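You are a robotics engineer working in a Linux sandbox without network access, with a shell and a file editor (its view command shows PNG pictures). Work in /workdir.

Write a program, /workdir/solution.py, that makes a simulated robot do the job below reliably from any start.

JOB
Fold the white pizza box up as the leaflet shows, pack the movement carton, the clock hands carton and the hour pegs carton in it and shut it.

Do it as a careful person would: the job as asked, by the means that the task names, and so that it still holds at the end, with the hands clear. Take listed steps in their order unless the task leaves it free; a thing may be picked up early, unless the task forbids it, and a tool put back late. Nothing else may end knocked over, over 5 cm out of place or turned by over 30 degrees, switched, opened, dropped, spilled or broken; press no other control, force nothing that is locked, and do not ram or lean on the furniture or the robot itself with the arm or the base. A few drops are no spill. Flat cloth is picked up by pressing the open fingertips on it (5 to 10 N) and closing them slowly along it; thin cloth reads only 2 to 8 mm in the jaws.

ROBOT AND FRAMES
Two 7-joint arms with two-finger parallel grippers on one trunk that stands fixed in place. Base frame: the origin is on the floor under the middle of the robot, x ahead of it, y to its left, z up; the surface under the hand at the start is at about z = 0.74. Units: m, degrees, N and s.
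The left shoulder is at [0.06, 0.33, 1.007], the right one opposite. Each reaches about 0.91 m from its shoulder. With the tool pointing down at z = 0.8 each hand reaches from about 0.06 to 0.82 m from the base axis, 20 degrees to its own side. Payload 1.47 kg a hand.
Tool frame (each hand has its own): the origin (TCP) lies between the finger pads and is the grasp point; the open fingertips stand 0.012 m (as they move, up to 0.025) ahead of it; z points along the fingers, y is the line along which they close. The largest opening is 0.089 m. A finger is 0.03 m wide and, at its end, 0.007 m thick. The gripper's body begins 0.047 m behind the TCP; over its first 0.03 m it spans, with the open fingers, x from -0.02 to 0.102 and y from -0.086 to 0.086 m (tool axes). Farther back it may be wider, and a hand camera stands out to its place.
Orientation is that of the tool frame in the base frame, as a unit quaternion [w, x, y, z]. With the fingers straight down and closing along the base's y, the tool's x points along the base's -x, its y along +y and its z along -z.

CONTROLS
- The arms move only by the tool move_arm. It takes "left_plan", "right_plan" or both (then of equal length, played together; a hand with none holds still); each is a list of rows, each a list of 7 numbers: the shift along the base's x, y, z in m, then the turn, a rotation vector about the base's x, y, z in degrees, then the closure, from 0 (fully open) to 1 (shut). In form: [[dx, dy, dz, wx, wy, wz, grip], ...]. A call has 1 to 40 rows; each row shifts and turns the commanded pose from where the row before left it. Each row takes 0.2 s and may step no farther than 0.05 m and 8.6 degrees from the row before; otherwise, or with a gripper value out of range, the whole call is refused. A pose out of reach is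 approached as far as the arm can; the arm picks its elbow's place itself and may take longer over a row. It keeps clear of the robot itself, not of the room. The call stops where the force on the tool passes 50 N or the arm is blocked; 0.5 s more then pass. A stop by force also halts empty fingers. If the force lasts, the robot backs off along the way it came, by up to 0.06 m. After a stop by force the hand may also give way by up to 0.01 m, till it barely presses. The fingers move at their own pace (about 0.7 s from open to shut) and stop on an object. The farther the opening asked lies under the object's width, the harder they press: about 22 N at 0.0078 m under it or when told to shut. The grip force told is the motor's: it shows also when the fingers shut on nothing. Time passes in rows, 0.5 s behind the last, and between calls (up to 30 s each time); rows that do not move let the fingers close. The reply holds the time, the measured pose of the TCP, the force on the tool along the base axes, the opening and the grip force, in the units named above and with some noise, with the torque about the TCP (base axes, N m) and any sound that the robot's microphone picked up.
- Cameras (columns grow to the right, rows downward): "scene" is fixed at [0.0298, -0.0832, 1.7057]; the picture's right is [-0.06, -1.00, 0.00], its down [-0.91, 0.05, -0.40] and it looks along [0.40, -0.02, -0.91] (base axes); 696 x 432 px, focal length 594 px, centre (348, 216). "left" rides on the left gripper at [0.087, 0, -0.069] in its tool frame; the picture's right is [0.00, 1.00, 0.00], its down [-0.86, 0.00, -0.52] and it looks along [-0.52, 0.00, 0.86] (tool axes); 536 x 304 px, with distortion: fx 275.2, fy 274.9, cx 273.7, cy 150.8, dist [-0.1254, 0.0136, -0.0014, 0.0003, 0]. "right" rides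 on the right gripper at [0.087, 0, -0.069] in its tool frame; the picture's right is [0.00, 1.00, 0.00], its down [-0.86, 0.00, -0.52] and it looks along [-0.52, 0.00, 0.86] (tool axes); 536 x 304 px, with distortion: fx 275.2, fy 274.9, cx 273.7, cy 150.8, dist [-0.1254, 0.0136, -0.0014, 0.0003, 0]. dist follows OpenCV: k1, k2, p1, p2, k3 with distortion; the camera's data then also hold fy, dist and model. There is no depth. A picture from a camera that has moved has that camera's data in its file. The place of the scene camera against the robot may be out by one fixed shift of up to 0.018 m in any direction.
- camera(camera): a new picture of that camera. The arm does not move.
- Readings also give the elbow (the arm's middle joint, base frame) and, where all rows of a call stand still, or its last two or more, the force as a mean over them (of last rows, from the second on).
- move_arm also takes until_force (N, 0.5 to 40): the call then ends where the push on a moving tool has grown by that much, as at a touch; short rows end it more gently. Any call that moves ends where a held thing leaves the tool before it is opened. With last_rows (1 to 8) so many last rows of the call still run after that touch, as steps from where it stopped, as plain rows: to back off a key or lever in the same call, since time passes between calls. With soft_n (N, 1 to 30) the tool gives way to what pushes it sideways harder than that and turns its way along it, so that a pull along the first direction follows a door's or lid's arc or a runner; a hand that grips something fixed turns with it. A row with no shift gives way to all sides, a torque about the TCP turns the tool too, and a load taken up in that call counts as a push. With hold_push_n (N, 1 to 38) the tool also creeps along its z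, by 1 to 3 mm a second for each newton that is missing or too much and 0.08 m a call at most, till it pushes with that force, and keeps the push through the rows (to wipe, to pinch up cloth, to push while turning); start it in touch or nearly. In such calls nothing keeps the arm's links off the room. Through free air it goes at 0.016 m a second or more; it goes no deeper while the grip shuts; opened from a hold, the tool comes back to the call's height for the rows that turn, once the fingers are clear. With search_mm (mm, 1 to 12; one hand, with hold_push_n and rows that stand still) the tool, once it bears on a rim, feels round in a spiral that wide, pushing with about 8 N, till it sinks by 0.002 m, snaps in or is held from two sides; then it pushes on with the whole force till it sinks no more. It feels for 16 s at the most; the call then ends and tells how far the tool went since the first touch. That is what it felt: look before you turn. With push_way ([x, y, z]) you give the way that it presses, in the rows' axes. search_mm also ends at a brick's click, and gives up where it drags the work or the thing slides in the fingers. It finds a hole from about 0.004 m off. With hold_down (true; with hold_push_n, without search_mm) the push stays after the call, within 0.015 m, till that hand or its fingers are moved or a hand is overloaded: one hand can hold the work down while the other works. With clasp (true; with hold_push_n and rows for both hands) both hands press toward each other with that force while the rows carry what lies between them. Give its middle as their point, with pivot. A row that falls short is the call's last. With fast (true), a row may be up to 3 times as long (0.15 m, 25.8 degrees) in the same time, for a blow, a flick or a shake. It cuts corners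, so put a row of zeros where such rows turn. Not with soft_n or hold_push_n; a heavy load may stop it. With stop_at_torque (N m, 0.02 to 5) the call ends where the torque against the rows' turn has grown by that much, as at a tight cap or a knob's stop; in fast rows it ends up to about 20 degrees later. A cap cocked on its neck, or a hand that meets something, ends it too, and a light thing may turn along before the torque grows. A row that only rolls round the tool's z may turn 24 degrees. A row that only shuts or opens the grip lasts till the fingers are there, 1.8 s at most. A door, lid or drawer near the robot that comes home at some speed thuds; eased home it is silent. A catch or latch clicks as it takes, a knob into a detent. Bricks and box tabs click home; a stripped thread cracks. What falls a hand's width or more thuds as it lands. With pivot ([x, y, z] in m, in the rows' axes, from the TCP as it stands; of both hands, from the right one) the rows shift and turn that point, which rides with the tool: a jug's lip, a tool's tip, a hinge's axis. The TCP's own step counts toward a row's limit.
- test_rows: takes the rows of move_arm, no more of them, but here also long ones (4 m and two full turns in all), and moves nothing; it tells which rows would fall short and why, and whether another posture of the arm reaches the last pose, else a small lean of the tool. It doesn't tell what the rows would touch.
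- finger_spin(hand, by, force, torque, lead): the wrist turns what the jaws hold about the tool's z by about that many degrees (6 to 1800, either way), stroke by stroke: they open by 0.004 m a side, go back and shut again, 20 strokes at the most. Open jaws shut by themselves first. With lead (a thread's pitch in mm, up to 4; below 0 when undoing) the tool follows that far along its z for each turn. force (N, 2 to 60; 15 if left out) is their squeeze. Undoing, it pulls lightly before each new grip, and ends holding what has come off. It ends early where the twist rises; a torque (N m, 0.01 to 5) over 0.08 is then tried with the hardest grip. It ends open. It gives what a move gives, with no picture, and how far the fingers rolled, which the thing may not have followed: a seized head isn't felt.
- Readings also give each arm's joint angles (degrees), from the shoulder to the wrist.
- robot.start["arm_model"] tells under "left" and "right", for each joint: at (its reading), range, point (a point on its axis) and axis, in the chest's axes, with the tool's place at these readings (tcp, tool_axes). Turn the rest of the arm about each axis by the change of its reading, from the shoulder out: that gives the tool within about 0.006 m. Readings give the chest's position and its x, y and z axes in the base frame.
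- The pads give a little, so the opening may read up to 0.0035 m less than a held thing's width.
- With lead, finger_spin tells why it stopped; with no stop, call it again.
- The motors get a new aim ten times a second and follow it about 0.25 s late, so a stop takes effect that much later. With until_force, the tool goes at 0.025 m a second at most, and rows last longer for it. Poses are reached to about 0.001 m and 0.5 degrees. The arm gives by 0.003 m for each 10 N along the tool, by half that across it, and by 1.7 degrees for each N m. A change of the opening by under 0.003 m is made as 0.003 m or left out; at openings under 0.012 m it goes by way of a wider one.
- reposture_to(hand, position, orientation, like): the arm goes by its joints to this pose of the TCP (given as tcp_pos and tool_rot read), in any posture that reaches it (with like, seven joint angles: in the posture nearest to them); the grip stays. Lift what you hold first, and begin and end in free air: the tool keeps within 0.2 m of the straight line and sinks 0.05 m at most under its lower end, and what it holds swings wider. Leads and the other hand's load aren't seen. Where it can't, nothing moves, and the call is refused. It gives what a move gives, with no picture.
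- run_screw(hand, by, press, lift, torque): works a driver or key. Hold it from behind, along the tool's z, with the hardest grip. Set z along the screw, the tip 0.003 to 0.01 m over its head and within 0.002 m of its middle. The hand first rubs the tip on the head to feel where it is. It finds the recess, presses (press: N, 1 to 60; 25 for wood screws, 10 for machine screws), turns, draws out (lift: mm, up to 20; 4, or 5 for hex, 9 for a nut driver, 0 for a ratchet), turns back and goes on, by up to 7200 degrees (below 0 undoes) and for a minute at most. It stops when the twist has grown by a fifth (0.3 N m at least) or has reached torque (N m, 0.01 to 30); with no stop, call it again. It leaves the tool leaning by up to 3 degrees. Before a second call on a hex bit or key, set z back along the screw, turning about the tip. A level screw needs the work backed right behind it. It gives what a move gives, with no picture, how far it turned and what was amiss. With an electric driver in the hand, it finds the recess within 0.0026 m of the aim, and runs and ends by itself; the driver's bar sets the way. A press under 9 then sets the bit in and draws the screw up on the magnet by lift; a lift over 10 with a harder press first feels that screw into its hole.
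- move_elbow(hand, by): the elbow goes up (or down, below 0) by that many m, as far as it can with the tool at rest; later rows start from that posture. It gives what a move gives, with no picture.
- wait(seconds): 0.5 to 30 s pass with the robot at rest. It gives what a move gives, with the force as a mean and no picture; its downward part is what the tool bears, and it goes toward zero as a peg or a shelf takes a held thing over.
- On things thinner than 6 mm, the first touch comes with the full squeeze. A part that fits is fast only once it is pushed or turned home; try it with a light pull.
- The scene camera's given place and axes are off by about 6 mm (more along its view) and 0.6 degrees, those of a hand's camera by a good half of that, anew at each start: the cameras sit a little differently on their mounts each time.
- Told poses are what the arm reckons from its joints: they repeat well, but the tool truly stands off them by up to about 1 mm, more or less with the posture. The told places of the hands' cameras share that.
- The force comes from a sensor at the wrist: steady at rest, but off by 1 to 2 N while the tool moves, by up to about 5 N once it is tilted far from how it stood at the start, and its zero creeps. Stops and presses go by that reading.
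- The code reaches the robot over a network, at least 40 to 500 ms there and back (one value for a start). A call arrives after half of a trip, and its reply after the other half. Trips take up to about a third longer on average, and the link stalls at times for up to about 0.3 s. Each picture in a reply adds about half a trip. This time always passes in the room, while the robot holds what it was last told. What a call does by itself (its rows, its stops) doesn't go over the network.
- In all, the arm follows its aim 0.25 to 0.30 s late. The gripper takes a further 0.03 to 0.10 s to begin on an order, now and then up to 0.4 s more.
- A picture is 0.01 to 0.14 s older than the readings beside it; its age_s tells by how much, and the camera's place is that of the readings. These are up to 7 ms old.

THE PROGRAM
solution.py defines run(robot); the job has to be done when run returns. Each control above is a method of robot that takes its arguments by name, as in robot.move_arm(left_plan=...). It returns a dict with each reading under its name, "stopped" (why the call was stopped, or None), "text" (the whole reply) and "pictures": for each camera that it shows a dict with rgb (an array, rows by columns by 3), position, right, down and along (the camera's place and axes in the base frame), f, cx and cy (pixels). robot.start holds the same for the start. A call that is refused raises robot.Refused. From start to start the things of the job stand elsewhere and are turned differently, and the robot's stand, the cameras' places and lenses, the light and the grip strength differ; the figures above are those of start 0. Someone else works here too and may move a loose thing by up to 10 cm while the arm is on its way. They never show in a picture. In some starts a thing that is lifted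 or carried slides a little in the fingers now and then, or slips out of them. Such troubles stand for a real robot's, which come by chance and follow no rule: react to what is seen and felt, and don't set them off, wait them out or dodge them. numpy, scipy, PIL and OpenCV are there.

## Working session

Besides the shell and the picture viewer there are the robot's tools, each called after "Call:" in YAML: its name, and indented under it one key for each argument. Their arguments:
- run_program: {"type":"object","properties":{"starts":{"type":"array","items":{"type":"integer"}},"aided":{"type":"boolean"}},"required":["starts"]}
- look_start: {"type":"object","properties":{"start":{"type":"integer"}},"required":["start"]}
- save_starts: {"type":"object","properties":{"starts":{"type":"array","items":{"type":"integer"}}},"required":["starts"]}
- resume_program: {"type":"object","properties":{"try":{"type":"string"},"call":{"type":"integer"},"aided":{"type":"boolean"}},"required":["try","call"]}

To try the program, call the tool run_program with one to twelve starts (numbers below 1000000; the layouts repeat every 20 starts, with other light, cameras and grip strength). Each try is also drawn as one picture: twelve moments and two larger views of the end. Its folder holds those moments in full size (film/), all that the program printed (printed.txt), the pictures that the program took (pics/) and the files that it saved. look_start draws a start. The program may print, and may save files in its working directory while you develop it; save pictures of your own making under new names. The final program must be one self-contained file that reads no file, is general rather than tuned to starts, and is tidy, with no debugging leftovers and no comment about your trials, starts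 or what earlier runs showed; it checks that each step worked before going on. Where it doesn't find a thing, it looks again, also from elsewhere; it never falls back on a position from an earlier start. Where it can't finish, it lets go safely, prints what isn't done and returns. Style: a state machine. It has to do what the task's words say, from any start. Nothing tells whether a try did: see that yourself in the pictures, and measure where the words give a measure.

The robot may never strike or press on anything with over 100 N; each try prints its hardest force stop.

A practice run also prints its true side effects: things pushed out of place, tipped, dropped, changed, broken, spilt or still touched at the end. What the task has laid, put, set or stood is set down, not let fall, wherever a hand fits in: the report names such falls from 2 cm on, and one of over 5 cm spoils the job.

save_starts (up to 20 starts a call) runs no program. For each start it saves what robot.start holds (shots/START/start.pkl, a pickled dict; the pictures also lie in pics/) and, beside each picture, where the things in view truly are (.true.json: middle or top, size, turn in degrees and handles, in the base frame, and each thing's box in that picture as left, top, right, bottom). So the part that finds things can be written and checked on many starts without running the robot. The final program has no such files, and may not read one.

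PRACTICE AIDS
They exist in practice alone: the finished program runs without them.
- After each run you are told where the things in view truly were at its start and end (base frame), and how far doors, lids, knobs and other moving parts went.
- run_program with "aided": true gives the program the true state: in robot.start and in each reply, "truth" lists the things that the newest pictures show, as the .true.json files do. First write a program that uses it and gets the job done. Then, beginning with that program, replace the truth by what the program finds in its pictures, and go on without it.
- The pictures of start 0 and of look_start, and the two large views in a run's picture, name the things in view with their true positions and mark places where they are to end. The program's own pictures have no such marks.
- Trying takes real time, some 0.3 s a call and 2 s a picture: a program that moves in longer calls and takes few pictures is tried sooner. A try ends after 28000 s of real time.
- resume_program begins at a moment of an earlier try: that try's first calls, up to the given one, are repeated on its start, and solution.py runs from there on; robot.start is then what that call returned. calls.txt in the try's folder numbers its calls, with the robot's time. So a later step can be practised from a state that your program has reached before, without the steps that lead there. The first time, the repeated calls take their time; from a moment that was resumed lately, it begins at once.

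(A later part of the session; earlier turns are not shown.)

View /workdir/runs/124_start350/film.png

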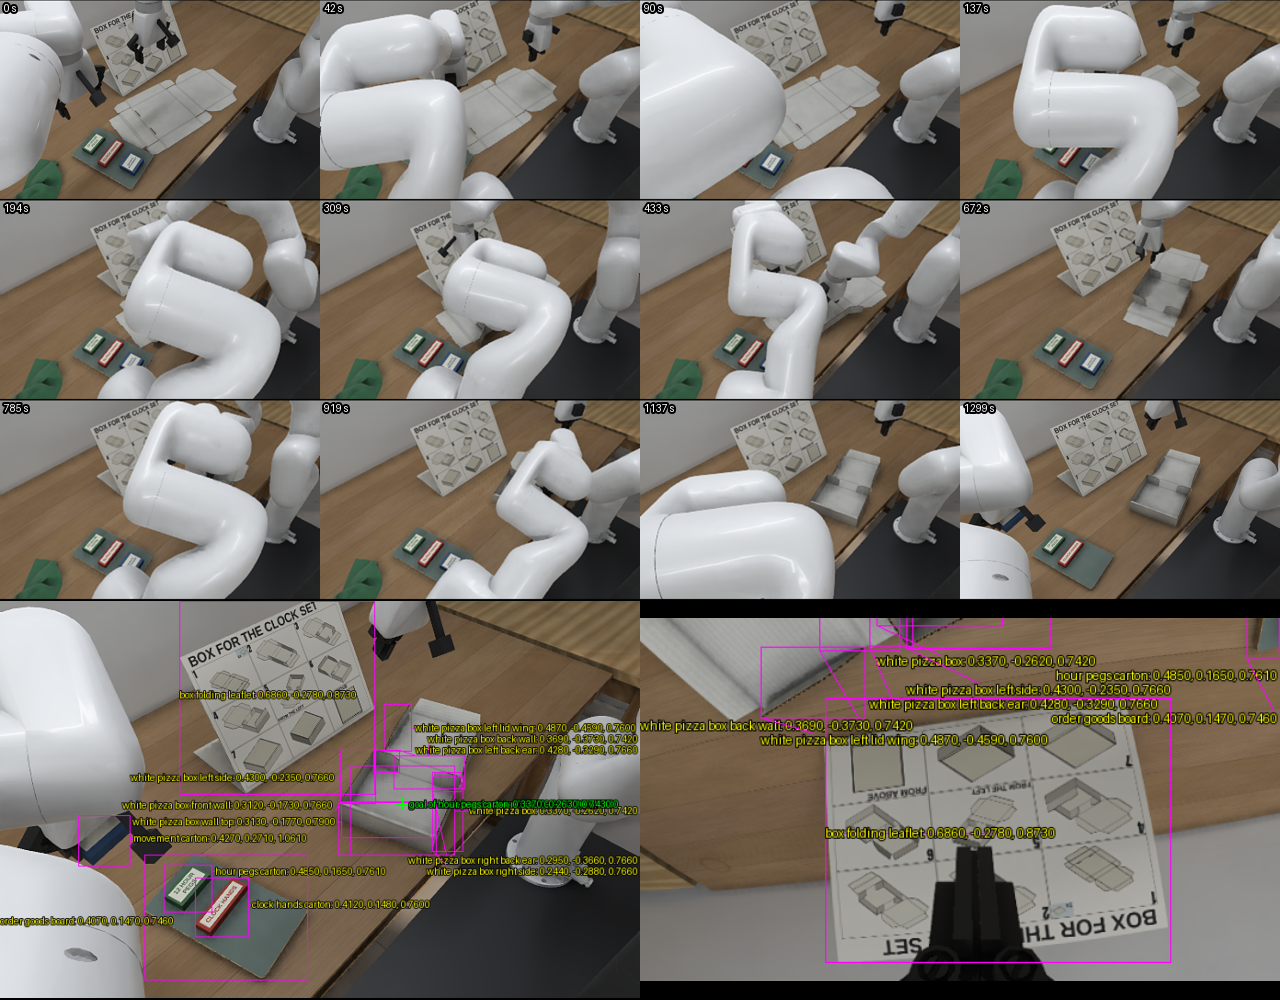

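```bash
cd /workdir && ls src dev && wc -l src/* && cat runs/124_start350/printed.txt && ls runs/124_start350 && ls runs/124_start350/pics | tail -90 | head -60; grep -n "" runs/124_start350/calls.txt | sed -n '330,420p' | cut -c1-220
```

```text
dev:
base.py
build.py
bundle.py
colour.py
comp.py
dbg.py
e1.py
e2.py
e3.py
e4.py
ed.py
edges.json
elbow.py
evalcarton.py
evallid.py
evalmoved.py
evalread.py
evalsurvey.py
evaltilt.py
geo0.py
hook.py
last.sh
lib.py
log.sh
mk.sh
mock.py
offs.py
ops.py
plan.py
poses.json
rect.py
relook.py
sheet.py
t121.py
t226.py
t336.py
t338.py
task.py
tgreen.py
top.py
v1.py
v2.py
v3.py
x.py
x_336.py
x_338.py
x_a.py
x_drop.py
x_forget.py
x_gap.py
x_gap2.py
x_go.py
x_lid.py
x_lim.py
x_probe.py
x_probe2.py
x_scoop.py

src:
a_geometry.py
b_box.py
c_arm.py
d_vision.py
e_scene.py
f_hand.py
g_plan.py
h_folds.py
i_job.py
   124 src/a_geometry.py
   127 src/b_box.py
    59 src/c_arm.py
   271 src/d_vision.py
   280 src/e_scene.py
   213 src/f_hand.py
   179 src/g_plan.py
   344 src/h_folds.py
   719 src/i_job.py
  2316 total
pack the first carton: the fingers missed the movement carton
pack the first carton: the movement carton is not in view
pack the first carton: the movement carton is not in view
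pack the first carton: the movement carton is not in view
pack the first carton: the movement carton is not in view
pack the first carton: the movement carton is not in view
pack the first carton: the movement carton is not in view
pack the first carton: the movement carton is not in view
Not done: pack the first carton, pack the second carton, pack the third carton, crease the back wall, shut the lid, take the hands away
calls.txt
film
film.png
pics
printed.txt
solution.py
556_left.json
556_left.png
559_left.json
559_left.png
563_left.json
563_left.png
569_left.json
569_left.png
570_right.json
570_right.png
574_left.json
574_left.png
575_right.json
575_right.png
579_left.json
579_left.png
580_right.json
580_right.png
583_left.json
583_left.png
584_right.json
584_right.png
588_left.json
588_left.png
589_right.json
589_right.png
593_left.json
593_left.png
594_right.json
594_right.png
599_left.json
599_left.png
600_right.json
600_right.png
604_left.json
604_left.png
605_right.json
605_right.png
609_left.json
609_left.png
610_right.json
610_right.png
614_left.json
614_left.png
615_right.json
615_right.png
619_left.json
619_left.png
620_right.json
620_right.png
624_left.json
624_left.png
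625_right.json
625_right.png
628_left.json
628_left.png
629_right.json
629_right.png
633_left.json
633_left.png
330:330 777.2 s camera
331:331 783.8 s move_arm
332:332 785.1 s move_elbow
333:333 787.5 s move_arm
334:334 789.5 s move_arm
335:335 789.9 s camera
336:336 790.5 s camera
337:337 793.9 s move_arm
338:338 797.2 s move_arm
339:339 799.2 s move_arm
340:340 800.6 s move_arm
341:341 802.1 s move_arm
342:342 803.6 s move_arm
343:343 804.0 s camera
344:344 807.1 s move_arm
345:345 809.7 s move_arm
346:346 813.1 s move_arm
347:347 816.0 s wait
348:348 817.9 s move_arm
349:349 821.8 s move_arm
350:350 825.7 s wait
351:351 827.0 s move_arm
352:352 829.4 s move_arm
353:353 831.6 s move_arm
354:354 835.0 s move_arm
355:355 839.2 s move_arm
356:356 840.7 s move_arm
357:357 842.3 s move_arm
358:358 844.7 s wait
359:359 846.1 s move_arm
360:360 847.5 s move_arm
361:361 849.1 s move_arm
362:362 850.6 s move_arm
363:363 851.0 s camera
364:364 853.8 s move_arm
365:365 857.4 s move_arm
366:366 859.3 s move_arm
367:367 860.7 s move_arm
368:368 862.1 s move_arm
369:369 863.8 s move_arm
370:370 866.0 s move_arm
371:371 867.6 s move_arm
372:372 869.4 s move_arm
373:373 871.9 s move_arm
374:374 873.3 s move_arm
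375:375 875.3 s move_arm
376:376 877.5 s move_arm
377:377 879.1 s move_arm
378:378 880.7 s move_arm
379:379 883.3 s move_arm
380:380 884.8 s move_arm
381:381 886.9 s move_arm
382:382 889.1 s move_arm
383:383 890.6 s move_arm
384:384 892.1 s move_arm
385:385 894.7 s move_arm
386:386 896.1 s move_arm
387:387 897.7 s move_arm
388:388 898.2 s camera
389:389 901.8 s move_arm
390:390 908.1 s move_arm
391:391 911.9 s move_arm
392:392 912.4 s camera
393:393 914.2 s move_arm
394:394 916.7 s move_arm
395:395 919.3 s move_arm
396:396 921.2 s move_arm
397:397 923.1 s move_arm
398:398 925.2 s move_arm
399:399 925.7 s camera
400:400 930.1 s move_arm
401:401 931.6 s move_elbow
402:402 933.9 s move_arm
403:403 934.3 s camera
404:404 935.0 s camera
405:405 936.8 s move_arm
406:406 940.1 s move_arm
407:407 942.4 s move_arm
408:408 943.9 s move_arm
409:409 945.7 s move_arm
410:410 947.3 s move_arm
411:411 947.7 s camera
412:412 949.3 s move_arm
413:413 952.6 s move_arm
414:414 954.5 s move_arm
415:415 956.6 s move_arm
416:416 958.4 s move_arm
417:417 960.0 s move_arm
418:418 963.8 s move_arm
419:419 966.4 s move_arm
420:420 968.4 s wait
```

```bash
cd /workdir && cat src/i_job.py | sed -n 1,420p
```

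```text
# ---------------------------------------------------------------- both hands at the box

class Job:
    """The robot, and all that is believed about the things on the table."""

    def __init__(self, robot):
        self.robot, self.reply = robot, robot.start
        self.box = self.around = None
        self.guesses = self.possible = []
        self.cartons, self.packed, self.failed_grips = {}, [], []
        self.lost = False
        self.tries, self.false_alarms = 1, 0
        self.clicks = 0
        self.hands = [Hand(self, "left"), Hand(self, "right")]
        self.planner = Planner(self)

    def call(self, method, **arguments):
        self.reply = getattr(self.robot, method)(**arguments)
        self.clicks += str(self.reply.get("heard")).count("click")
        return self.reply

    def rest_pose(self, hand):
        return Pose.of_tip((330, 500 * hand.side, 220), tool_axes(heading(32 * hand.side)), 0)

    def fly(self, goals):
        goals = {hand: goal for hand, goal in goals.items() if not hand.is_near(goal)}
        for hand in goals:
            hand.unflip(self.rest_pose(hand))
        for hand, poses in self.planner.routes(goals):
            hand.play(poses, step=48, swing=8.4)
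            hand.raise_elbow()

    def park(self, *hands):
        self.fly({hand: self.rest_pose(hand) for hand in hands})

    def high_views(self):
        views, y = [], (160, 210, 270)[self.tries % 3]
        for x, lean in ((340, 20), (380, 0), (430, -20)):
            self.fly({hand: Pose.of_tip((x, y * hand.side, 310), tool_axes(heading(190 * hand.side), X, lean), 0)
                      for hand in self.hands})
            views += [hand.view() for hand in self.hands]
        return views

    def view_pose(self, hand, spot, camera):
        """A pose over a spot in the world, or as near as the arm gets; camera counts from the
        arm's own direction."""
        bearing, far = hand.bearing(spot), np.clip(np.linalg.norm((spot - hand.shoulder)[:2]), 300, 640)
        tip = (*(hand.shoulder + far * heading(bearing))[:2], spot[2])
        return Pose.of_tip(tip, tool_axes(heading(bearing + camera)), 0)

    def expect(self, guesses):
        """Name the ways in which creases may stand after the work that now begins."""
        self.guesses = self.possible = guesses

    def read(self, views):
        """Bring the belief about the box up to date. Guesses are kept till views decide them. Views
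        that miss the box are passed over once it has been found again and again where it was."""
        box, lead = read_box(views, self.box, self.guesses)
        self.lost = box is None and self.false_alarms < 2
        if self.lost:
            raise Trouble("the box is not where it was")
        self.box, self.guesses = box or self.box, self.guesses if lead < 4 else []
        return views

    def look(self, *hands):
        return self.read([hand.view() for hand in hands])

    def inspect(self, hand):
        """Look at the box; while creases stay in doubt, look at them from other sides too."""
        views, start = self.look(hand), hand.now
        for swing in (80, -80, 40, -40, 130, -130):
            if self.guesses and len(views) < 3:
                spot = self.box.outlines()[NAMES.index(next(iter(self.guesses[0])))].mean(0)
                camera = heading_of(start.axes[:, 0]) + swing
                pose = Pose.of_tip((*spot[:2], max(spot[2] + 90, 140)), tool_axes(heading(camera)), hand.opening)
                if self.planner.clearance(hand, pose) > 5:
                    self.fly({hand: pose})
                    views = self.read(views + [hand.view()])
        self.guesses = []

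    @property
    def unpacked(self):
        return [carton for carton in CARTONS if carton.name not in self.packed]

    def note_cartons(self, views):
        for carton in self.unpacked:
            sighting = find_carton(views, self.box, carton)
            if sighting:
                self.cartons[carton.name] = sighting

    def find_again(self):
        views, last, lost = self.high_views(), self.box, self.lost
        if read_box(views, last, self.guesses)[0] is None:
            self.box = find_box(views, last) or last
        self.read(views)
        self.false_alarms += lost and np.linalg.norm(self.box.place - last.place) < 5

    def slide_box(self, place):
        """Take the box by a side that stands, or press on it while none does, and slide it to a place."""
        sides = [(99 * out[0], y, 30) for side, out in SIDES for y in (-45, 0, 45)
                 if self.box.angles[f"{side} side"] > 70]
        choices = []
        for hand, camera, lean in itertools.product(self.hands, (Y, -Y), (0, 20, -20)):
            for spot in sides or [(0, y, 3 + FINGER_HALF * abs(sin(lean))) for y in (0, -60, -120)]:
                pose = Pose.of_tip(spot, tool_axes(camera, Y, lean), 36 if sides else 80)
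                choices.append(Choice(hand, [pose], abs(lean) / 4, None))
        margins = self.planner.margins_of(choices, np.array([self.box.place, place])).min(0)
        hand, (pose,), *_ = choices[np.argmax(margins.clip(max=AMPLE) - [c.cost for c in choices])]
        self.park(hand.other)
        self.fly({hand: withdrawn(pose).in_world(self.box.place)})
        self.look(hand)
        if sides:
            hand.move([withdrawn(pose, 65)])
            hand.lower_to(pose)
            hand.move([pose.opened(0)] * 4)
        else:
            hand.come_down_on(pose)
            hand.press(18, 2)
        start, change = hand.aim, place - self.box.place
        change[2] = wrap(change[2])
        path = [start.in_world(self.box.place + share * change) for share in np.linspace(0, 1, 6)[1:]]
        hand.play(path, step=10, swing=3)
        self.box = self.box.but(place=place)
        if sides:
            hand.move([hand.aim.opened(pose.opening)] * 3)
        hand.lift_off()
        self.look(hand)

    def is_free(self, pose, passing):
        """Whether a hand at a pose in box axes keeps off all that stands up, also while creases
        pass these angles."""
        balls = hand_balls(*pose)
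        boxes = [self.box.but(angles, (0, 0, 0)) for angles in [{}, *passing]]
        return all((box.distance(balls) - RADII[:HAND]).min() > 8 for box in boxes)

    def works(self, ways, poses_of):
        """Each hand with each way to do a piece of work."""
        return [Choice(hand, [raised(poses[0]), *poses], 0, way)
                for way in ways for poses in [poses_of(way)] for hand in self.hands]

    def holds(self, spots, passing):
        """Each way to hold the box down at one of the spots while creases pass these angles."""
        choices = []
        stances = list(itertools.product(range(0, 360, 30), (12, 24, 35), (1, -1)))
        for (rank, spot), (way, lean, side) in itertools.product(enumerate(spots), stances):
            pose = press_at((*spot, 3), tool_axes(heading(way + 90 * side), heading(way), lean))
            if self.is_free(pose, passing):
                choices += [Choice(hand, [withdrawn(pose), pose], lean / 8 + rank / 2, None) for hand in self.hands]
        return choices

    def arrange(self, works, holds):
        """Plan a piece of work, and slide the box to where it can be done. If no plan is left, the
        next try may use the shunned poses again."""
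        for _ in range(4):
            plan = self.planner.best(works, holds)
            if plan.margin < -15:
                break
            if plan.place is self.box.place:
                return plan
            self.slide_box(plan.place)
        self.planner = Planner(self)
        raise Trouble("there is no room to work")

    def prepare(self, works, holds, force):
        """Hold the box down with one hand and bring the other over its work."""
        if not holds:
            raise Trouble("there is no spot to hold the box by")
        plan = self.arrange(works, holds)
        self.fly({choice.hand: choice.poses[0].in_world(self.box.place) for choice in (plan.hold, plan.work)})
        self.look(*self.hands)
        if np.linalg.norm((self.box.place - plan.place)[:2]) > 25:
            raise Trouble("the box has moved")
        plan.hold.hand.hold(plan.hold.poses[1], force)
        self.inspect(plan.work.hand)
        self.fly({plan.work.hand: plan.work.poses[0].in_world(self.box.place)})
        return plan.work.hand, plan.work.detail

    def let_go(self):
        for hand in self.hands:
            if hand.holding:
                pose = withdrawn(hand.now)
                if arm_gap(self.planner.margins(hand, [pose])[1], hand.other.balls()) < 10 + self.planner.wariness:
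                    self.park(hand.other)
                hand.lift_off()

    def draw_aside(self, hand):
        """Move a hand toward its own side, if it is in free air."""
        way = [hand.world_aim().shifted(far * hand.side * Y) for far in (0, 25, 50)]
        if (all(self.is_free(pose.in_local(self.box.place), []) for pose in way) and way[0].tip()[2] > 70
                and self.planner.margins(hand, way[1:], passing=True)[0].min() > 0):
            hand.play(way[2:])

    def back_off(self):
        """Take both hands off the work, the holding one last, and part arms that have met. One
        that is hemmed in goes again."""
        for hand in 2 * sorted(self.hands, key=lambda hand: hand.holding):
            try:
                if self.planner.wariness and self.box:
                    self.draw_aside(hand)
                hand.retreat()
            except (Trouble, self.robot.Refused) as trouble:
                print(f"backing off: {trouble}")


# ---------------------------------------------------------------- the steps
#
# Each step does its work, looks at the result and says whether it is good. It may be entered
# again at any time, and then goes on from what it sees.

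def spread(name, low, high):
    return [{name: angle} for angle in range(low, high + 1, 4)]


def pull_free(job, hidden):
    """Slide the blank out from under whatever hides its outline. False if nothing lies on it."""
    hidden = hidden[job.around.room(hidden)[1] < 16]
    if len(hidden) < 6:
        return False
    job.around.add([hidden[np.linalg.norm(hidden - point, axis=1) < 150] for point in hidden])
    places = job.planner.free_places()
    if len(places):
        job.slide_box(places[np.linalg.norm((places - job.box.place) * (1, 1, 4), axis=1).argmin()])
    return len(places) > 0


def survey(job):
    """Find the blank and all around it, and calibrate the hand cameras on the blank's outline."""
    job.box = job.around = None
    for hand in job.hands:
        hand.mount[:] = 0
    high = job.high_views()
    job.box = find_box(high)
    if job.box is None:
        return False
    job.around, low = Surroundings(high, job.box), []
    for camera in (100, 0, -100):
        job.fly({hand: job.view_pose(hand, to_world(job.box.place, vec(0, y, 150)), camera * hand.side)
                 for hand, y in zip(job.hands, (120, -240))})
        low += [hand.view() for hand in job.hands]
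    views = high + low
    job.box = fit_box(views, job.box, {}, (14, 10, 7, 4, 2.5, 2.5), mounts=[hand.mount for hand in job.hands])
    job.around = Surroundings(high, job.box)
    job.note_cartons(views)
    if any(share_seen(group, job.box) < 0.55 for group in (high, low[0::2], low[1::2])):
        return False
    return job.tries > 4 or not pull_free(job, hidden_outline(views, job.box))


def raise_flap(job, name, hinge, out, length, spots, goal, most):
    """Crease a side, a wing or the lid's flap till it rests at about the goal angle."""
    def poses(flap):
        return [flap.ready_pose(FLAP_SCOOP), flap.arc_pose(50), flap.arc_pose(100), flap.press_pose(15),
                flap.press_pose(150 if most else 80)]

    def check():
        hand.move([raised(flap.press_pose(15))])
        job.inspect(hand)
        job.fly({hand: raised(flap.press_pose(15)).in_world(job.box.place)})

    ears = EARS.get(name, ())
    guesses = [guess | dict.fromkeys(ears, bend)
               for guess in spread(name, 0, 120) for bend in ((0, -18, -35) if ears else (0,))]
    hand, flap = job.prepare(job.works([Flap(hinge, out, length, side) for side in (1, -1)], poses),
                             job.holds(spots, [{name: angle} for angle in (60, 100, 125, 155)]), 30)
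    bent = min(100, 50 + goal)
    if job.box.angles[name] < 25:
        job.expect(guesses)
        lift_flap(hand, flap, FLAP_SCOOP._replace(force=7 + 1.5 * min(job.tries, 4)), bent)
        check()
    bent = np.clip(bent, *(job.box.angles[name] / SET_SHARE + vec(6, 34)))
    for _ in range(3):
        if not 25 < job.box.angles[name] < goal - 4:
            break
        job.expect(guesses)
        bent = overbend(hand, flap, min(bent + (goal - job.box.angles[name]) / SET_SHARE, 168), most)
        check()
    return job.box.angles[name] > goal - 7


def raise_side(job, side, out):
    spots = [(x * out[0], y) for y in (0, 35, -35) for x in (0, -20, -40)]
    return raise_flap(job, f"{side} side", 96.5 * out, out, 49.1, spots, 86, 30)


def raise_wing(job, side, out):
    spots = [(x * out[0], y) for y in (-215, -180) for x in (-35, 0)]
    return raise_flap(job, f"{side} wing", 92 * out - 247 * Y, out, 39.4, spots, 95, 15)


def raise_lid_flap(job):
    return raise_flap(job, "flap", -314 * Y, -Y, 40, [(0, -200), (0, -175), (0, -155)], 45, 15)


def fold_ear(job, name, across, end):
    side = PANELS[name].parent
    spots = [(x * across[0], y * end[1]) for x, y in ((0, -20), (0, -50), (-40, -50))]
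    hand, ear = job.prepare(
        job.works([Ear(across, end, camera) for camera in (X, Y, -X, -Y)],
                  lambda ear: [ear.pose(angle) for angle in (-55, 20, 90, 155)]),
        job.holds(spots, [{name: angle} for angle in (90, 125, 155)]), 18)
    if job.box.angles[name] < 78:
        job.expect([guess | {side: job.box.angles[side] - sag} for guess in spread(name, -38, 120) for sag in (0, 6)])
        turn_ear_in(hand, ear, job.box.angles[name] - 28, min(150 + 5 * job.tries, 165))
        hand.move([raised(ear.pose(45))])
        job.inspect(hand)
    return job.box.angles[name] > 74


def strip_guesses():
    """How the strip may lie: flat, creased, curled, caught on the floor or locked."""
    def strip(wall, top, inner):
        return {"front wall": wall, "wall top": top, "inner wall": inner}

    return ([strip(0, 0, 0), strip(90, 90, 90) | SQUARED, strip(90, 76, 103) | SQUARED]
            + [strip(wall, top, 2) for wall in range(10, 51, 5) for top in (12, 21, 30, 39)]
            + [strip(wall, *knee) for wall in (44, 50, 56) for knee in ((54, 28), (54, 42), (50, 60), (35, 65))])


def fold_front_wall(job):
    """Raise the front wall, roll the inner wall over the ears and lock its two tabs in the floor."""
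    def poses(strip):
        return [strip.ready_pose(STRIP_SCOOP), strip.knee_pose(88, 48, 0, 12),
                strip.curl_pose(89, 174).shifted(-15 * Y), strip.wall_pose(46, 67),
                strip.jaw_pose(90, 15), strip.jaw_pose(180, -12, 72)]

    def wall():
        return job.box.angles["front wall"]

    def check():
        over = Pose.of_tip((0, 130, 150), strip.axes(0), hand.opening)
        hand.move([over])
        job.inspect(hand)
        job.fly({hand: over.in_world(job.box.place)})

    hand, strip = job.prepare(job.works([Strip(91.5 * Y, Y, 101.1, side) for side in (-1, 1)], poses),
                              job.holds([(0, -55), (35, -50), (-35, -50)], []), 30)
    if wall() < 25:
        job.expect(strip_guesses())
        crease_strip(hand, strip, STRIP_SCOOP._replace(force=5 + 2 * min(job.tries, 4)))
        check()
    if 25 <= wall() < 75:
        job.expect(strip_guesses())
        curl_strip(hand, strip)
        roll_strip(hand, strip)
        check()
    if wall() < 75:
        return False
    job.expect(strip_guesses())
    thickness, height = lock_strip(hand, strip, (0,) if job.tries == 1 else (0, 45, -45))
    check()
    return thickness < 13 and height < 52.5 and wall() > 85 and (job.clicks >= 2 or job.tries > 2)


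FINGER_PROFILE = ((0, 4), (7, 10), (13, 10), (16, 42))  # mm out from the pad, mm back from the tip
Pick = namedtuple("Pick", "carton hand place width spare pose")


def grip_pose(place, height, opening, lean=0):
    along = heading(place[2])
    return Pose.of_tip((*place[:2], height), tool_axes(along, along, -lean), min(opening, FULL_OPENING))


def grips(seen, quarter, spare):
    """Poses astride a carton, each with a cost. The hand leans with one that lies askew as far as
    it can, and may take it off its middle."""
    width, across = seen.size[1 - quarter % 2], seen.axes @ heading(90 * quarter + 90)
    yaw = heading_of(across) - 90
    if not seen.askew:
        return [(grip_pose((*seen.place[:2], yaw), seen.floor + 5, width + spare), 0)]
    tilt = heading_of((seen.axes[2, 2], -seen.axes[:, 2] @ heading(yaw)))
    opening, along = np.ptp(seen.corners @ heading(yaw + 90)) + spare, heading(yaw) * cos(tilt) + Z * sin(tilt)
    poses = []
    for lean, off in itertools.product({np.clip(tilt, -8, most) for most in (35, 22, 8)}, (0, -10, 10)):
        x, y, height = seen.middle + off * along
        pose = grip_pose((x, y, yaw), height, opening, lean)
        poses.append((pose.shifted(4 * pose.axes[:, 2]), abs(tilt - lean) / 2 + abs(off) + 90 * abs(across[2])))
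    return poses


def finger_room(job, carton, pose):
    """How far the fingers at a pose in world axes keep from the walls and from the other cartons."""
    points = np.array([pose.tip((x, side * (pose.opening / 2 + out), -back))
                       for out, back in FINGER_PROFILE for x in (-15, -5, 5, 15) for side in (1, -1)])
    gaps, low = [job.box.distance(points).min() - HALF_CARD], points[:-8]
    for other in CARTONS:
        if other is not carton and other.name in job.cartons:
            place, _, size, *_ = job.cartons[other.name]
            packed = other.name in job.packed
            local = to_local(other.spot, to_local(job.box.place, low)) if packed else to_local(place, low)
            gaps.append((abs(local) - size / 2)[:, :2].max(1).min())
    return min(gaps)


def symmetry(carton):
    return 90 if carton.size[0] == carton.size[1] else 180


def packings(job):
    """Ways to pack the first carton in the list that the fingers can get down beside."""
    judged = []
    for carton, quarter, spare, hand in itertools.product(job.unpacked, range(4), (16, 7), job.hands):
        seen, rank = job.cartons[carton.name], job.unpacked.index(carton)
        place, width = seen.place + 90 * quarter * Z, seen.size[1 - quarter % 2]
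        failures = sum(np.linalg.norm(wrap(place - failed, period)) < 8
                       for failed in job.failed_grips for period in (180, 360))
        for pose, cost in grips(seen, quarter, spare) if width < FULL_OPENING - 10 else []:
            cost += 12 * max(3 - finger_room(job, carton, pose), 0) + 10 * width / seen.size[1] - spare
            cost += 60 * rank + 20 * failures - min(job.planner.reach(hand, [withdrawn(pose), pose]), AMPLE)
            judged.append((cost, 90 * quarter, Pick(carton, hand, place, width, spare, pose)))
    judged.sort(key=lambda entry: entry[0])
    least, _, first = judged[0]
    carton, choices = first.carton, {}
    for cost, turned, pick in judged:
        for angle in range(turned % symmetry(carton), 360, symmetry(carton)):
            if pick.carton is carton and cost < least + 30:
                poses = [grip_pose(carton.spot + angle * Z, height, pick.width - 3) for height in (HOVER, 5.5)]
                choices.setdefault((pick.hand, angle), Choice(pick.hand, poses, cost - least, pick))
    return list(choices.values())
```

```bash
cd /workdir && cat src/f_hand.py; sed -n '420,500p' runs/124_start350/calls.txt | tr '\n' ';'; ls runs/124_start350/pics | grep png | tr '\n' ' '
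```

```text
# ---------------------------------------------------------------- moving a hand

JOINT_STIFFNESS = vec(1500, 1500, 1000, 1000, 1000, 800, 800)
TOOL_GIVE = vec(0.15, 0.15, 0.3)
REST_POSTURE = [-32, -20, 0, 130, 0, 45, 0]
MOST_BEND = 29  # an arm that gives by much more than this counts as blocked


class Hand:
    """One arm. play() takes poses in world axes; everything else is in the box's axes."""

    def __init__(self, job, name):
        self.job, self.name = job, name
        self.model = job.robot.start["arm_model"][name]
        self.chest = vec(*job.robot.start["chest position"]) * 1000 - TABLE
        self.shoulder = self.chest + vec(*self.model["point"][1]) * 1000
        self.side = np.sign(self.shoulder[1])
        self.mount = np.zeros(8)
        self.opening = min(self.told.opening, FULL_OPENING)
        self.holding = False

    @property
    def other(self):
        return next(hand for hand in self.job.hands if hand is not self)

    def reading(self, key):
        return np.array(self.job.reply[f"{self.name}_{key}"], float)

    @property
    def told(self):
        axes = Rotation.from_quat(np.roll(self.reading("tool_rot"), -1)).as_matrix()
        return Pose(self.reading("tcp_pos") * 1000 - TABLE, axes, float(self.reading("width")) * 1000)

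    @property
    def now(self):
        return self.told.shifted(vec(*self.mount[6:], 0))

    def is_near(self, pose):
        return (np.linalg.norm(pose.tcp - self.now.tcp) < 12 and pose.opening == self.opening
                and np.linalg.norm(turn_of(pose.axes @ self.now.axes.T)) < 4)

    def grips(self, width):
        return abs(self.told.opening - width) < 5 and self.reading("grasp_force") > 4

    def joints(self):
        """A point on each joint's axis and that axis, as the arm stands."""
        axes, origin, points, ways = np.eye(3), self.chest, [], []
        for angle, at, point, axis in zip(self.reading("joint angles"), self.model["at"],
                                          np.array(self.model["point"]) * 1000, unit(np.array(self.model["axis"]))):
            points.append(axes @ point + origin)
            ways.append(axes @ axis)
            axes = axes @ turn(axis, angle - at)
            origin = points[-1] - axes @ point
        return np.array(points), np.array(ways)

    def balls(self):
        points = self.joints()[0]
        return arm_balls(*self.now, points[5], points[3], self.shoulder)

    def roll(self):
        aside = (self.joints()[0][5] - self.now.tcp) @ self.now.axes
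        return heading_of(-aside)

    def raise_elbow(self):
        """The elbow drifts aside as the arm moves; bring it back up, where plans take it to be."""
        if np.linalg.norm(arm_posture(self.shoulder, *self.now[:2])[1] - self.joints()[0][3]) > 50:
            self.job.call("move_elbow", hand=self.name, by=0.2)

    def unflip(self, pose):
        """If the wrist has flipped over, draw the hand back and take the arm by its joints to a pose
        in the posture that plans take it to have."""
        if abs(wrap(self.roll() - arm_posture(self.shoulder, *self.now[:2])[2])) < 85:
            return
        with contextlib.suppress(Trouble):
            high = raised(self.world_aim(), 230)
            self.play([high, high.shifted(X * min(0, 330 - high.tcp[0]))])
        self.job.call("reposture_to", hand=self.name, position=((pose.tcp + TABLE) / 1000).tolist(),
                      orientation=np.roll(Rotation.from_matrix(pose.axes).as_quat(), 1).tolist(), like=REST_POSTURE)

    def bearing(self, point):
        return heading_of(point - self.shoulder)

    def compliance(self):
        """The mm that the tool gives for each N on it, in world axes."""
        points, ways = self.joints()
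        levers, axes = np.cross(ways, self.now.tip() - points).T, self.now.axes
        return 1.05 * ((levers / JOINT_STIFFNESS) @ levers.T / 1000 + (axes * TOOL_GIVE) @ axes.T)

    def world_aim(self):
        """The commanded pose: where the tool would stand if nothing pushed it."""
        force = self.reading("force")
        bend = self.compliance() @ force if np.linalg.norm(force) > 1.6 else 0
        return self.now.shifted(-bend).opened(self.opening)

    def play(self, poses, step=40, swing=8, start=None, carrying=False, **options):
        """Move through poses in rows of at most step mm and swing degrees, as steps from start if
        that is given. True if the move ended at a touch that was asked for."""
        last, rows = start or self.world_aim(), []
        for pose in poses:
            shift, rotation = pose.tcp - last.tcp, turn_of(pose.axes @ last.axes.T)
            count = max(1, math.ceil(max(np.linalg.norm(shift) / step, np.linalg.norm(rotation) / swing) - 1e-6))
            grip = np.clip(1 - pose.opening / FULL_OPENING, 0, 1)
            rows += [[*map(float, [*shift / count / 1000, *rotation / count, grip])]] * count
            last = pose
        self.opening, self.holding = last.opening, options.get("hold_down", False)
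        while rows:
            reply = self.job.call("move_arm", **{f"{self.name}_plan": rows[:40]}, **options)
            stopped = reply["stopped"] or ""
            short = "".join(reply[key] for key in reply if "out of reach" in key)
            if short or "blocked" in stopped:
                self.job.planner.shun(self, last, "other arm" in short)
                raise Trouble(f"the {self.name} hand fell short in {short}" if short else stopped)
            if "as was asked" in stopped:
                return True
            if stopped and (carrying or "left the tool" not in stopped):
                raise Trouble(stopped)
            rows = rows[int(re.search(r"row (\d+)", stopped).group(1)) if stopped else 40:]
        return False

    @property
    def place(self):
        return self.job.box.place

    @property
    def pose(self):
        return self.now.in_local(self.place)

    @property
    def aim(self):
        return self.world_aim().in_local(self.place)

    @property
    def force(self):
        return self.reading("force") @ turn(Z, self.place[2])

    def give(self, force):
        axes = turn(Z, self.place[2])
        return axes.T @ self.compliance() @ axes @ force

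    def move(self, poses, start=None, push=None, **options):
        """Move through poses; with push, the hand also creeps on till it pushes with that force."""
        if push is not None:
            options.update(hold_push_n=float(np.linalg.norm(push)),
                           push_way=[*map(float, turn(Z, self.place[2]) @ unit(push))])
        return self.play([pose.in_world(self.place) for pose in poses],
                         start=start and start.in_world(self.place), **options)

    def shift(self, by, **options):
        return self.move([self.aim.shifted(by)], **options)

    def obstructed(self, pose):
        """The trouble of not getting down to a pose. Unless that is new, later plans avoid the pose."""
        if self.job.tries > 1:
            self.job.planner.shun(self, pose.in_world(self.place))
        return Trouble(f"the {self.name} hand met something on its way down")

    def lower_to(self, pose):
        """Come down to a pose that should be in free air, ready to stop on anything in the way."""
        for _ in range(2):
            if not self.move([pose], step=10, until_force=6):
                return
        raise self.obstructed(pose)

    def touch_down(self, pose, force=3, step=3):
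        """Feel for the surface that the hand should meet at a pose. A moving arm may read a force
        in free air, so a touch well above the pose only counts if it comes again and again."""
        for _ in range(4):
            if not self.move([pose.shifted(-9 * Z)], step=step, until_force=force):
                raise Trouble(f"the {self.name} hand felt nothing under it")
            if self.pose.tcp[2] < pose.tcp[2] + 2:
                return
        raise self.obstructed(pose)

    def come_down_on(self, pose):
        self.move([withdrawn(pose, 65)])
        self.lower_to(withdrawn(pose, 18))
        self.touch_down(pose, force=4, step=4)

    def press(self, force, rows, **options):
        """Press straight down from a touch. Creeping all the way up to a force overshoots, so most
        of it is built up by bending the arm."""
        way, force = -unit(self.give(Z)), min(force, MOST_BEND / np.linalg.norm(self.give(Z)))
        for share in (0.4, 0.9):
            self.shift(self.give(-Z * max(share * force - self.force[2], 0)), step=4)
        self.move([self.aim] * rows, push=-force * way[2] * way, **options)

    def hold(self, pose, force):
        """Press the box down with the fingertips and keep pressing."""
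        self.come_down_on(pose)
        self.press(force, 3, hold_down=True)

    def lift_off(self):
        """Take the push off before drawing back, so that nothing is dragged along."""
        pose = self.now.opened(self.opening)
        self.play([pose, pose, pose.shifted(8 * Z), withdrawn(pose.shifted(8 * Z))])

    def retreat(self):
        """Let go of whatever the hand was doing, and take it up out of the way."""
        if self.holding:
            self.lift_off()
        elif self.now.tip()[2] < HOVER - 10:
            pose = self.now.opened(self.opening)
            if self.opening < self.now.opening - 3:
                pose = pose.opened(min(self.now.opening + 12, FULL_OPENING))
                self.play([pose] * 3)
            self.play([raised(pose)], step=15)

    def view(self):
        picture = self.job.robot.camera(camera=self.name)["pictures"][self.name]
        balls = np.vstack([np.column_stack([hand.balls(), RADII]) for hand in self.job.hands])
        return View(picture, self.mount, balls, self.job.around)


420 968.4 s wait;421 969.9 s move_arm;422 971.8 s move_arm;423 972.2 s camera;424 974.4 s move_arm;425 978.2 s move_arm;426 980.7 s move_arm;427 982.1 s move_arm;428 983.5 s move_arm;429 984.8 s move_arm;430 986.1 s move_arm;431 991.1 s wait;432 993.0 s move_arm;433 995.2 s move_arm;434 996.5 s move_arm;435 997.0 s camera;436 1000.4 s move_arm;437 1004.8 s move_arm;438 1005.1 s camera;439 1005.7 s camera;440 1007.5 s move_arm;441 1011.0 s move_arm;442 1013.1 s move_arm;443 1014.6 s move_arm;444 1016.6 s move_arm;445 1018.2 s move_arm;446 1018.6 s camera;447 1020.2 s move_arm;448 1023.5 s move_arm;449 1025.2 s move_arm;450 1027.5 s move_arm;451 1029.3 s move_arm;452 1030.9 s move_arm;453 1034.7 s move_arm;454 1037.2 s move_arm;455 1039.1 s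 wait;456 1041.3 s move_arm;457 1043.2 s move_arm;458 1043.6 s camera;459 1045.8 s move_arm;460 1049.6 s move_arm;461 1052.2 s move_arm;462 1053.5 s move_arm;463 1054.9 s move_arm;464 1056.3 s move_arm;465 1057.7 s move_arm;466 1058.8 s move_arm;467 1063.7 s wait;468 1065.7 s move_arm;469 1067.0 s move_arm;470 1068.4 s move_arm;471 1068.8 s camera;472 1072.0 s move_arm;473 1077.5 s move_arm;474 1077.8 s camera;475 1078.4 s camera;476 1080.1 s move_arm;477 1083.3 s move_arm;478 1085.5 s move_arm;479 1087.0 s move_arm;480 1089.0 s move_arm;481 1090.7 s move_arm;482 1091.2 s camera;483 1092.8 s move_arm;484 1096.0 s move_arm;485 1097.9 s move_arm;486 1100.1 s move_arm;487 1102.0 s move_arm;488 1103.5 s move_arm;489 1107.3 s move_arm;490 1109.8 s move_arm;491 1111.7 s wait;492 1113.9 s move_arm;493 1115.3 s move_arm;494 1115.7 s camera;495 1118.9 s move_arm;496 1121.8 s move_arm;497 1124.2 s move_arm;498 1125.7 s move_elbow;499 1126.2 s camera;500 1129.8 s move_arm;000_left.png 000_right.png 000_scene.png 005_left.png 006_right.png 011_left.png 012_right.png 016_left.png 017_right.png 023_left.png 024_right.png 028_left.png 029_right.png 035_left.png 036_right.png 041_left.png 054_left.png 059_left.png 060_right.png 064_left.png 065_right.png 068_left.png 070_right.png 077_left.png 078_right.png 082_left.png 083_right.png 087_left.png 088_right.png 092_left.png 093_right.png 101_left.png 116_left.png 119_left.png 136_left.png 139_left.png 145_left.png 146_right.png 154_right.png 168_right.png 170_right.png 186_right.png 188_right.png 194_left.png 195_right.png 203_left.png 211_left.png 217_left.png 225_left.png 229_left.png 230_right.png 238_left.png 246_left.png 252_right.png 260_right.png 266_left.png 267_right.png 274_right.png 282_right.png 287_right.png 295_right.png 299_left.png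 300_right.png 308_right.png 315_right.png 317_right.png 323_right.png 331_right.png 334_left.png 335_right.png 342_left.png 356_left.png 377_left.png 380_left.png 386_left.png 387_right.png 394_left.png 415_left.png 441_left.png 445_left.png 453_left.png 457_left.png 458_right.png 465_right.png 478_right.png 490_right.png 493_left.png 494_right.png 501_right.png 514_right.png 527_right.png 531_left.png 532_right.png 539_right.png 551_right.png 556_left.png 559_left.png 563_left.png 569_left.png 570_right.png 574_left.png 575_right.png 579_left.png 580_right.png 583_left.png 584_right.png 588_left.png 589_right.png 593_left.png 594_right.png 599_left.png 600_right.png 604_left.png 605_right.png 609_left.png 610_right.png 614_left.png 615_right.png 619_left.png 620_right.png 624_left.png 625_right.png 628_left.png 629_right.png 633_left.png 634_right.png 637_left.png 638_right.png 643_left.png 644_right.png 648_left.png 649_right.png 653_left.png 654_right.png 658_left.png 659_right.png 663_left.png 664_right.png 668_left.png 669_right.png 
```

```bash
cd /workdir && sed -n 420,719p src/i_job.py
```

```text
def sight(job, carton, views, *floor):
    """Where the views show a carton. If they do not, it has to be searched for."""
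    job.cartons[carton.name] = find_carton(views, job.box, carton, *floor)
    if job.cartons[carton.name] is None:
        del job.cartons[carton.name]
        raise Trouble(f"the {carton.name} is not in view")
    return job.cartons[carton.name]


def close_views(job, spot):
    hand, views = min(job.hands, key=lambda hand: np.linalg.norm(spot - hand.shoulder)), []
    for camera in (100, 0, -100):
        job.fly({hand: job.view_pose(hand, vec(*spot[:2], 170), camera)})
        views.append(hand.view())
    return views


def search_cartons(job):
    """Look for the cartons from high up. For one that does not plainly lie flat, look from nearer
    by at each spot where it may be."""
    views = job.read(job.high_views())
    job.note_cartons(views)
    for carton in job.unpacked:
        rough = find_askew(views, job.box, carton)
        if carton.name in job.cartons and not (rough and rough.askew):
            continue
        for spot in [rough.middle] if rough else colour_spots(views, job.box, carton)[:4]:
            close = close_views(job, spot)
            seen = (find_askew(views + close, job.box, carton) or find_askew(close, job.box, carton)
                    or find_carton(close, job.box, carton) or rough)
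            if seen:
                job.cartons[carton.name] = seen if seen.askew else seen._replace(tilt=np.zeros(3))
                break
        else:
            raise Trouble(f"the {carton.name} is not in view")


def take_askew_carton(job, pick):
    """Grip a carton that lies askew. Gives the pose of that grip, and by how much (tool axes) the
    carton's lowest edge hangs off where a flat one's would be."""
    carton, hand, _, width, _, grip = pick
    last = job.cartons.pop(carton.name)
    job.fly({hand: withdrawn(grip, HOVER + 20)})
    seen = find_askew([hand.view()], job.box, carton, last)
    if seen is None or np.linalg.norm(seen.middle - last.middle) > 12:
        raise Trouble(f"the {carton.name} has moved")
    hand.play([withdrawn(grip, last.corners[:, 2].max() + 15)])
    hand.play([grip], step=4, until_force=3)
    if np.linalg.norm(hand.now.tcp - grip.tcp) > 7:
        hand.play([withdrawn(grip)])
        raise Trouble(f"the fingers did not get down beside the {carton.name}")
    grip = Pose.of_tip(hand.now.tip() + Z, grip.axes, width - 3)
    hand.play([grip.opened(hand.opening)] + [grip] * 4)
    if not hand.grips(width):
        raise Trouble(f"the fingers missed the {carton.name}")
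    corners = (last.corners - grip.tip()) @ grip.axes
    along, _, down = corners[corners[:, 2].argmax()]
    to_end = math.copysign(last.size[:2].sum() - width, along - corners[:, 0].mean()) / 2
    return grip, vec(along - to_end, 0, max(down - 2.5, 1))


def take_carton(job, pick):
    """Look at the carton, feel for what it lies on, look once more and grip it. A wall may hide it
    from that last look. Gives the pose of the grip."""
    def follow(seen):
        change = seen.place - place
        change[2] = wrap(change[2], 90)
        if np.linalg.norm(change) > 18:
            raise Trouble(f"the {carton.name} has moved")
        return place + change

    carton, hand, place, width, spare, _ = pick
    job.fly({hand: grip_pose(place, HOVER, width + spare)})
    views = [hand.view()]
    job.note_cartons(views)
    seen = sight(job, carton, views)
    place, floor = follow(seen), max(seen.floor, 0)
    hand.play([grip_pose(place, height, width + spare) for height in (HOVER, max(floor + seen.size[2] + 25, 60))])
    hand.play([grip_pose(place, floor - 14, width + spare)], step=4, until_force=3)
    if hand.now.tip()[2] > floor + 7:
        hand.retreat()
        sight(job, carton, [hand.view()])
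        raise Trouble(f"the fingers did not get down beside the {carton.name}")
    floor = hand.now.tip()[2]
    seen = job.cartons[carton.name] = find_carton([hand.view()], job.box, carton, floor, 1.5) or seen
    grip = grip_pose(follow(seen), floor + 2.5, width - 3)
    hand.play([grip.opened(hand.opening)] + [grip] * 4)
    del job.cartons[carton.name]
    if not hand.grips(width):
        raise Trouble(f"the fingers missed the {carton.name}")
    return grip


def carry(job, pick, goal, hang=0):
    """Take the held carton just over the box's walls to a pose in world axes, allow for how it
    lies in the fingers, and lower it till it rests on something. True if that is about the goal."""
    hand, height = pick.hand, 68 + 1.5 * hang
    _, route = job.planner.route(hand, hand.world_aim(), hand.roll(), raised(goal, height), hand.other.balls(), height)
    hand.play(route, carrying=True)
    held = not hang and find_carton([hand.view()], job.box, pick.carton, 65, 4)
    if held and held.floor > 45:
        along = goal.axes[:, 0]
        goal = goal.shifted(along * np.clip((hand.now.tip() - held.place * (1, 1, 0)) @ along, -25, 25))
        hand.play([raised(goal, height)], carrying=True)
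    if not hand.play([goal.shifted(15 * Z)], step=8, until_force=3, carrying=True) or hand.reading("force")[2] < 1:
        hand.play([goal.shifted(-7 * Z)], step=3, until_force=2, carrying=True)
    return hand.now.tip()[2] < goal.tip()[2] + 13


def note_packed(job, carton):
    """Count a carton as packed if it was seen lying flat at its spot in the box."""
    seen = job.cartons[carton.name]
    along, across, _ = to_local(carton.spot, to_local(job.box.place, seen.middle))
    turned = wrap(seen.place[2] - job.box.place[2] - carton.spot[2], symmetry(carton))
    there = abs(along) < 9 and abs(across) < 6 and abs(turned) < 8 and not seen.askew
    if there:
        job.packed.append(carton.name)
    return there


def pack(job):
    """Take the next carton from where it lies and set it down at its spot in the box."""
    if job.tries > 2 or any(carton.name not in job.cartons for carton in job.unpacked):
        search_cartons(job)
        if any(note_packed(job, carton) for carton in job.unpacked):
            return True
    plan = job.arrange(packings(job), [])
    pick = carton, hand, place, width, *_ = plan.work.detail
    job.park(hand.other)
    job.fly({hand: plan.work.poses[0].opened(0).in_world(job.box.place)})
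    job.look(hand)
    try:
        askew = job.cartons[carton.name].askew
        grip, droop = take_askew_carton(job, pick) if askew else (take_carton(job, pick), np.zeros(3))
    except Trouble:
        job.failed_grips.append(place)
        raise
    goal = plan.work.poses[1].in_world(job.box.place)
    try:
        placed = carry(job, pick, goal.shifted(-goal.axes @ droop), droop[2])
    except Trouble:
        if not hand.grips(width):
            raise
        placed = False
    if not placed:
        carry(job, pick, grip, droop[2])
    hand.move([hand.aim.opened(width + 12)] * 3)
    hand.move([raised(hand.aim)])
    sight(job, carton, job.look(hand) if placed else [hand.view()], 3)
    return note_packed(job, carton)


def floor_holds(job, lift):
    """Ways for the left hand to hold the packed box down by its floor, between the cartons, while the lid rises."""
    poses = [press_at((-20, y, 3), tool_axes(heading(camera), Y, lean))
             for y in (0, 15, 30) for lean in (12, 18, 24, 30) for camera in range(30, 151, 15)]
    return [Choice(job.hands[0], [withdrawn(pose), pose], 0, None) for pose in poses
            if job.is_free(pose, [dict(zip(("back wall", "lid"), back_and_lid(lift)))])]


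def lid_guesses(job):
    """How the lid may stand: sprung back, held over the box, or with its flap tucked in."""
    flap = min(job.box.angles["flap"], 66)
    return [{"lid": lid, "back wall": back, "flap": bent} for back, lid, bent in (
        [(back, lid, flap) for back in range(0, 61, 2) for lid in range(0, back + 1, 12)]
        + [(90, lid, flap) for lid in range(24, 77, 4)] + [(87, lid, 89) for lid in (78, 83, 88, 93)])]


def lid_lift(job):
    return job.box.angles["back wall"] + job.box.angles["lid"]


def crease_back_wall(job):
    """Raise the lid once by its flap, which must not stand so steep that it slides off the finger."""
    works = job.works((X, -X), lambda camera: [hook_pose(camera, lift, job.box.angles["flap"])
                                               for lift in (0, 35, 70, 100)])
    hand, camera = job.prepare(works, floor_holds(job, 100), 18)
    if lid_lift(job) < 15 and job.box.angles["flap"] > 65 - 2 * job.tries:
        job.expect(spread("flap", 20, 100))
        ease_flap(hand, camera, 23)
        job.inspect(hand)
    if lid_lift(job) < 15:
        job.expect(lid_guesses(job))
        hook_lid(hand, camera, job.box.angles["flap"])
        job.inspect(hand)
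    return lid_lift(job) > 15


def tuck_lid_in(job):
    """One hand pushes the lid over and then backs the box; the other tucks the flap in."""
    def check(angles):
        job.box = job.box.but(angles)
        job.guesses = [guess for guess in job.possible if "flap" in angles or guess["lid"] < 77]
        job.look(front)
        if abs(lid_lift(job) - angles["back wall"] - angles["lid"]) > 12:
            raise Trouble("the lid did not follow the hand")

    front, back = job.hands
    behind = Pose.of_tip((0, -340, 220), tool_axes(-Y), 0)
    ready = Pose.of_tip((0, -380, 170), tool_axes(-Y, -Y, 42), 0)
    job.prepare([Choice(back, [behind, ready, raise_pose(24), raise_pose(127), stop_pose(-94, 7)], 0, None)],
                floor_holds(job, 127), 18)
    job.expect(lid_guesses(job))
    lift = lid_lift(job) - ramp(lid_lift(job), (30, 90), (8, 16))
    back.move([ready, shove_pose(*back_and_lid(lift), ramp(lift, (40, 90), (42, 30)), -25)])
    back.move([raise_pose(lift)], step=20)
    back.move([raise_pose(angle) for angle in np.linspace(lift, 127, 22)[1:]])
    front.move([withdrawn(front.aim, 75)], step=20)
    front.move(sweep(front.aim, FRONT_VIEW, 0))
    back.move([lower_pose(lid) for lid in np.linspace(37, 66, 12)[1:]], step=10)
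    flap = job.box.angles["flap"]
    job.box = job.box.but(place=job.box.place + 4 * heading(job.box.place[2] + 90))
    check({"back wall": 90, "lid": 66})
    back.move([lower_pose(66)], step=5)
    front.move([catch_pose(X, flap).shifted(25 * Z)])
    front.move([catch_pose(X, flap + 5)], step=6)
    back.shift(vec(0, -20, 20), step=10)
    back.move([stop_pose(-135, 80), stop_pose(-118, 8)])
    back.move([stop_pose(-94, 7)], step=5)
    stations = np.array([(68, flap + 3), (70.5, 78), (73, 100), (75, 120), (80, 118)])
    front.move([tuck_pose(X, *between) for a, b in zip(stations, stations[1:]) for between in np.linspace(a, b, 5)[1:]])
    front.shift(vec(0, 16, 3), step=4)
    front.shift(60 * Z, step=10)
    front.move([FRONT_VIEW])
    check({"back wall": 87, "lid": 84, "flap": 89})
    back.shift(vec(0, -30, 20), step=10)
    back.move([raised(back.aim)])


def shut_lid(job):
    """Tuck the lid's flap in, press the lid home and see that it stays."""
    front = job.hands[0]
    if job.guesses:
        job.find_again()
    if lid_lift(job) < 165:
        tuck_lid_in(job)
    job.expect(lid_guesses(job))
    job.fly({front: Pose.of_tip((0, 58, 150), tool_axes(X), 0).in_world(job.box.place)})
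    front.move([Pose.of_tip((0, 58, 90), tool_axes(X), 0)])
    front.move([Pose.of_tip((0, 60, 51.5), tool_axes(X), 0)], step=4, until_force=12)
    job.call("wait", seconds=3)
    front.shift(100 * Z, step=20)
    views = [front.view()]
    front.move([FRONT_VIEW])
    job.read(views + [front.view()])
    return lid_lift(job) > 176


def rest(job):
    job.park(*job.hands)
    return True


# ---------------------------------------------------------------- the state machine

State = namedtuple("State", "name step arguments")
SIDES, ENDS = (("near", -X), ("far", X)), (("front", Y), ("back", -Y))
STATES = [
    State("find the things", survey, ()),
    *(State(f"raise the {side} side", raise_side, (side, out)) for side, out in SIDES),
    *(State(f"turn in the {side} {end} ear", fold_ear, (f"{side} {end} ear", across, way))
      for end, way in ENDS for side, across in SIDES),
    State("fold and lock the front wall", fold_front_wall, ()),
    *(State(f"raise the {side} wing", raise_wing, (side, out)) for side, out in SIDES),
    State("raise the lid's flap", raise_lid_flap, ()),
    *(State(f"pack the {nth} carton", pack, ()) for nth in ("first", "second", "third")),
    State("crease the back wall", crease_back_wall, ()),
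    State("shut the lid", shut_lid, ()),
    State("take the hands away", rest, ()),
]
MOST_TRIES = 8


def attempt(job, state):
    """Run a state once. True if it reached its goal; either way the hands end off the box."""
    try:
        if job.lost:
            job.find_again()
        done = state.step(job, *state.arguments)
        job.let_go()
        return done
    except (Trouble, job.robot.Refused, np.linalg.LinAlgError) as trouble:
        print(f"{state.name}: {trouble}")
        job.back_off()
        return False


def run(robot):
    job, index = Job(robot), 0
    while index < len(STATES) and job.tries <= MOST_TRIES:
        if attempt(job, STATES[index]):
            index, job.tries, job.false_alarms, job.planner = index + 1, 1, 0, Planner(job)
            job.expect([])
        else:
            job.tries, job.guesses = job.tries + 1, job.possible
    if index < len(STATES):
        print("Not done:", ", ".join(state.name for state in STATES[index:]))
    else:
        print("The box is folded, packed and shut.")
```

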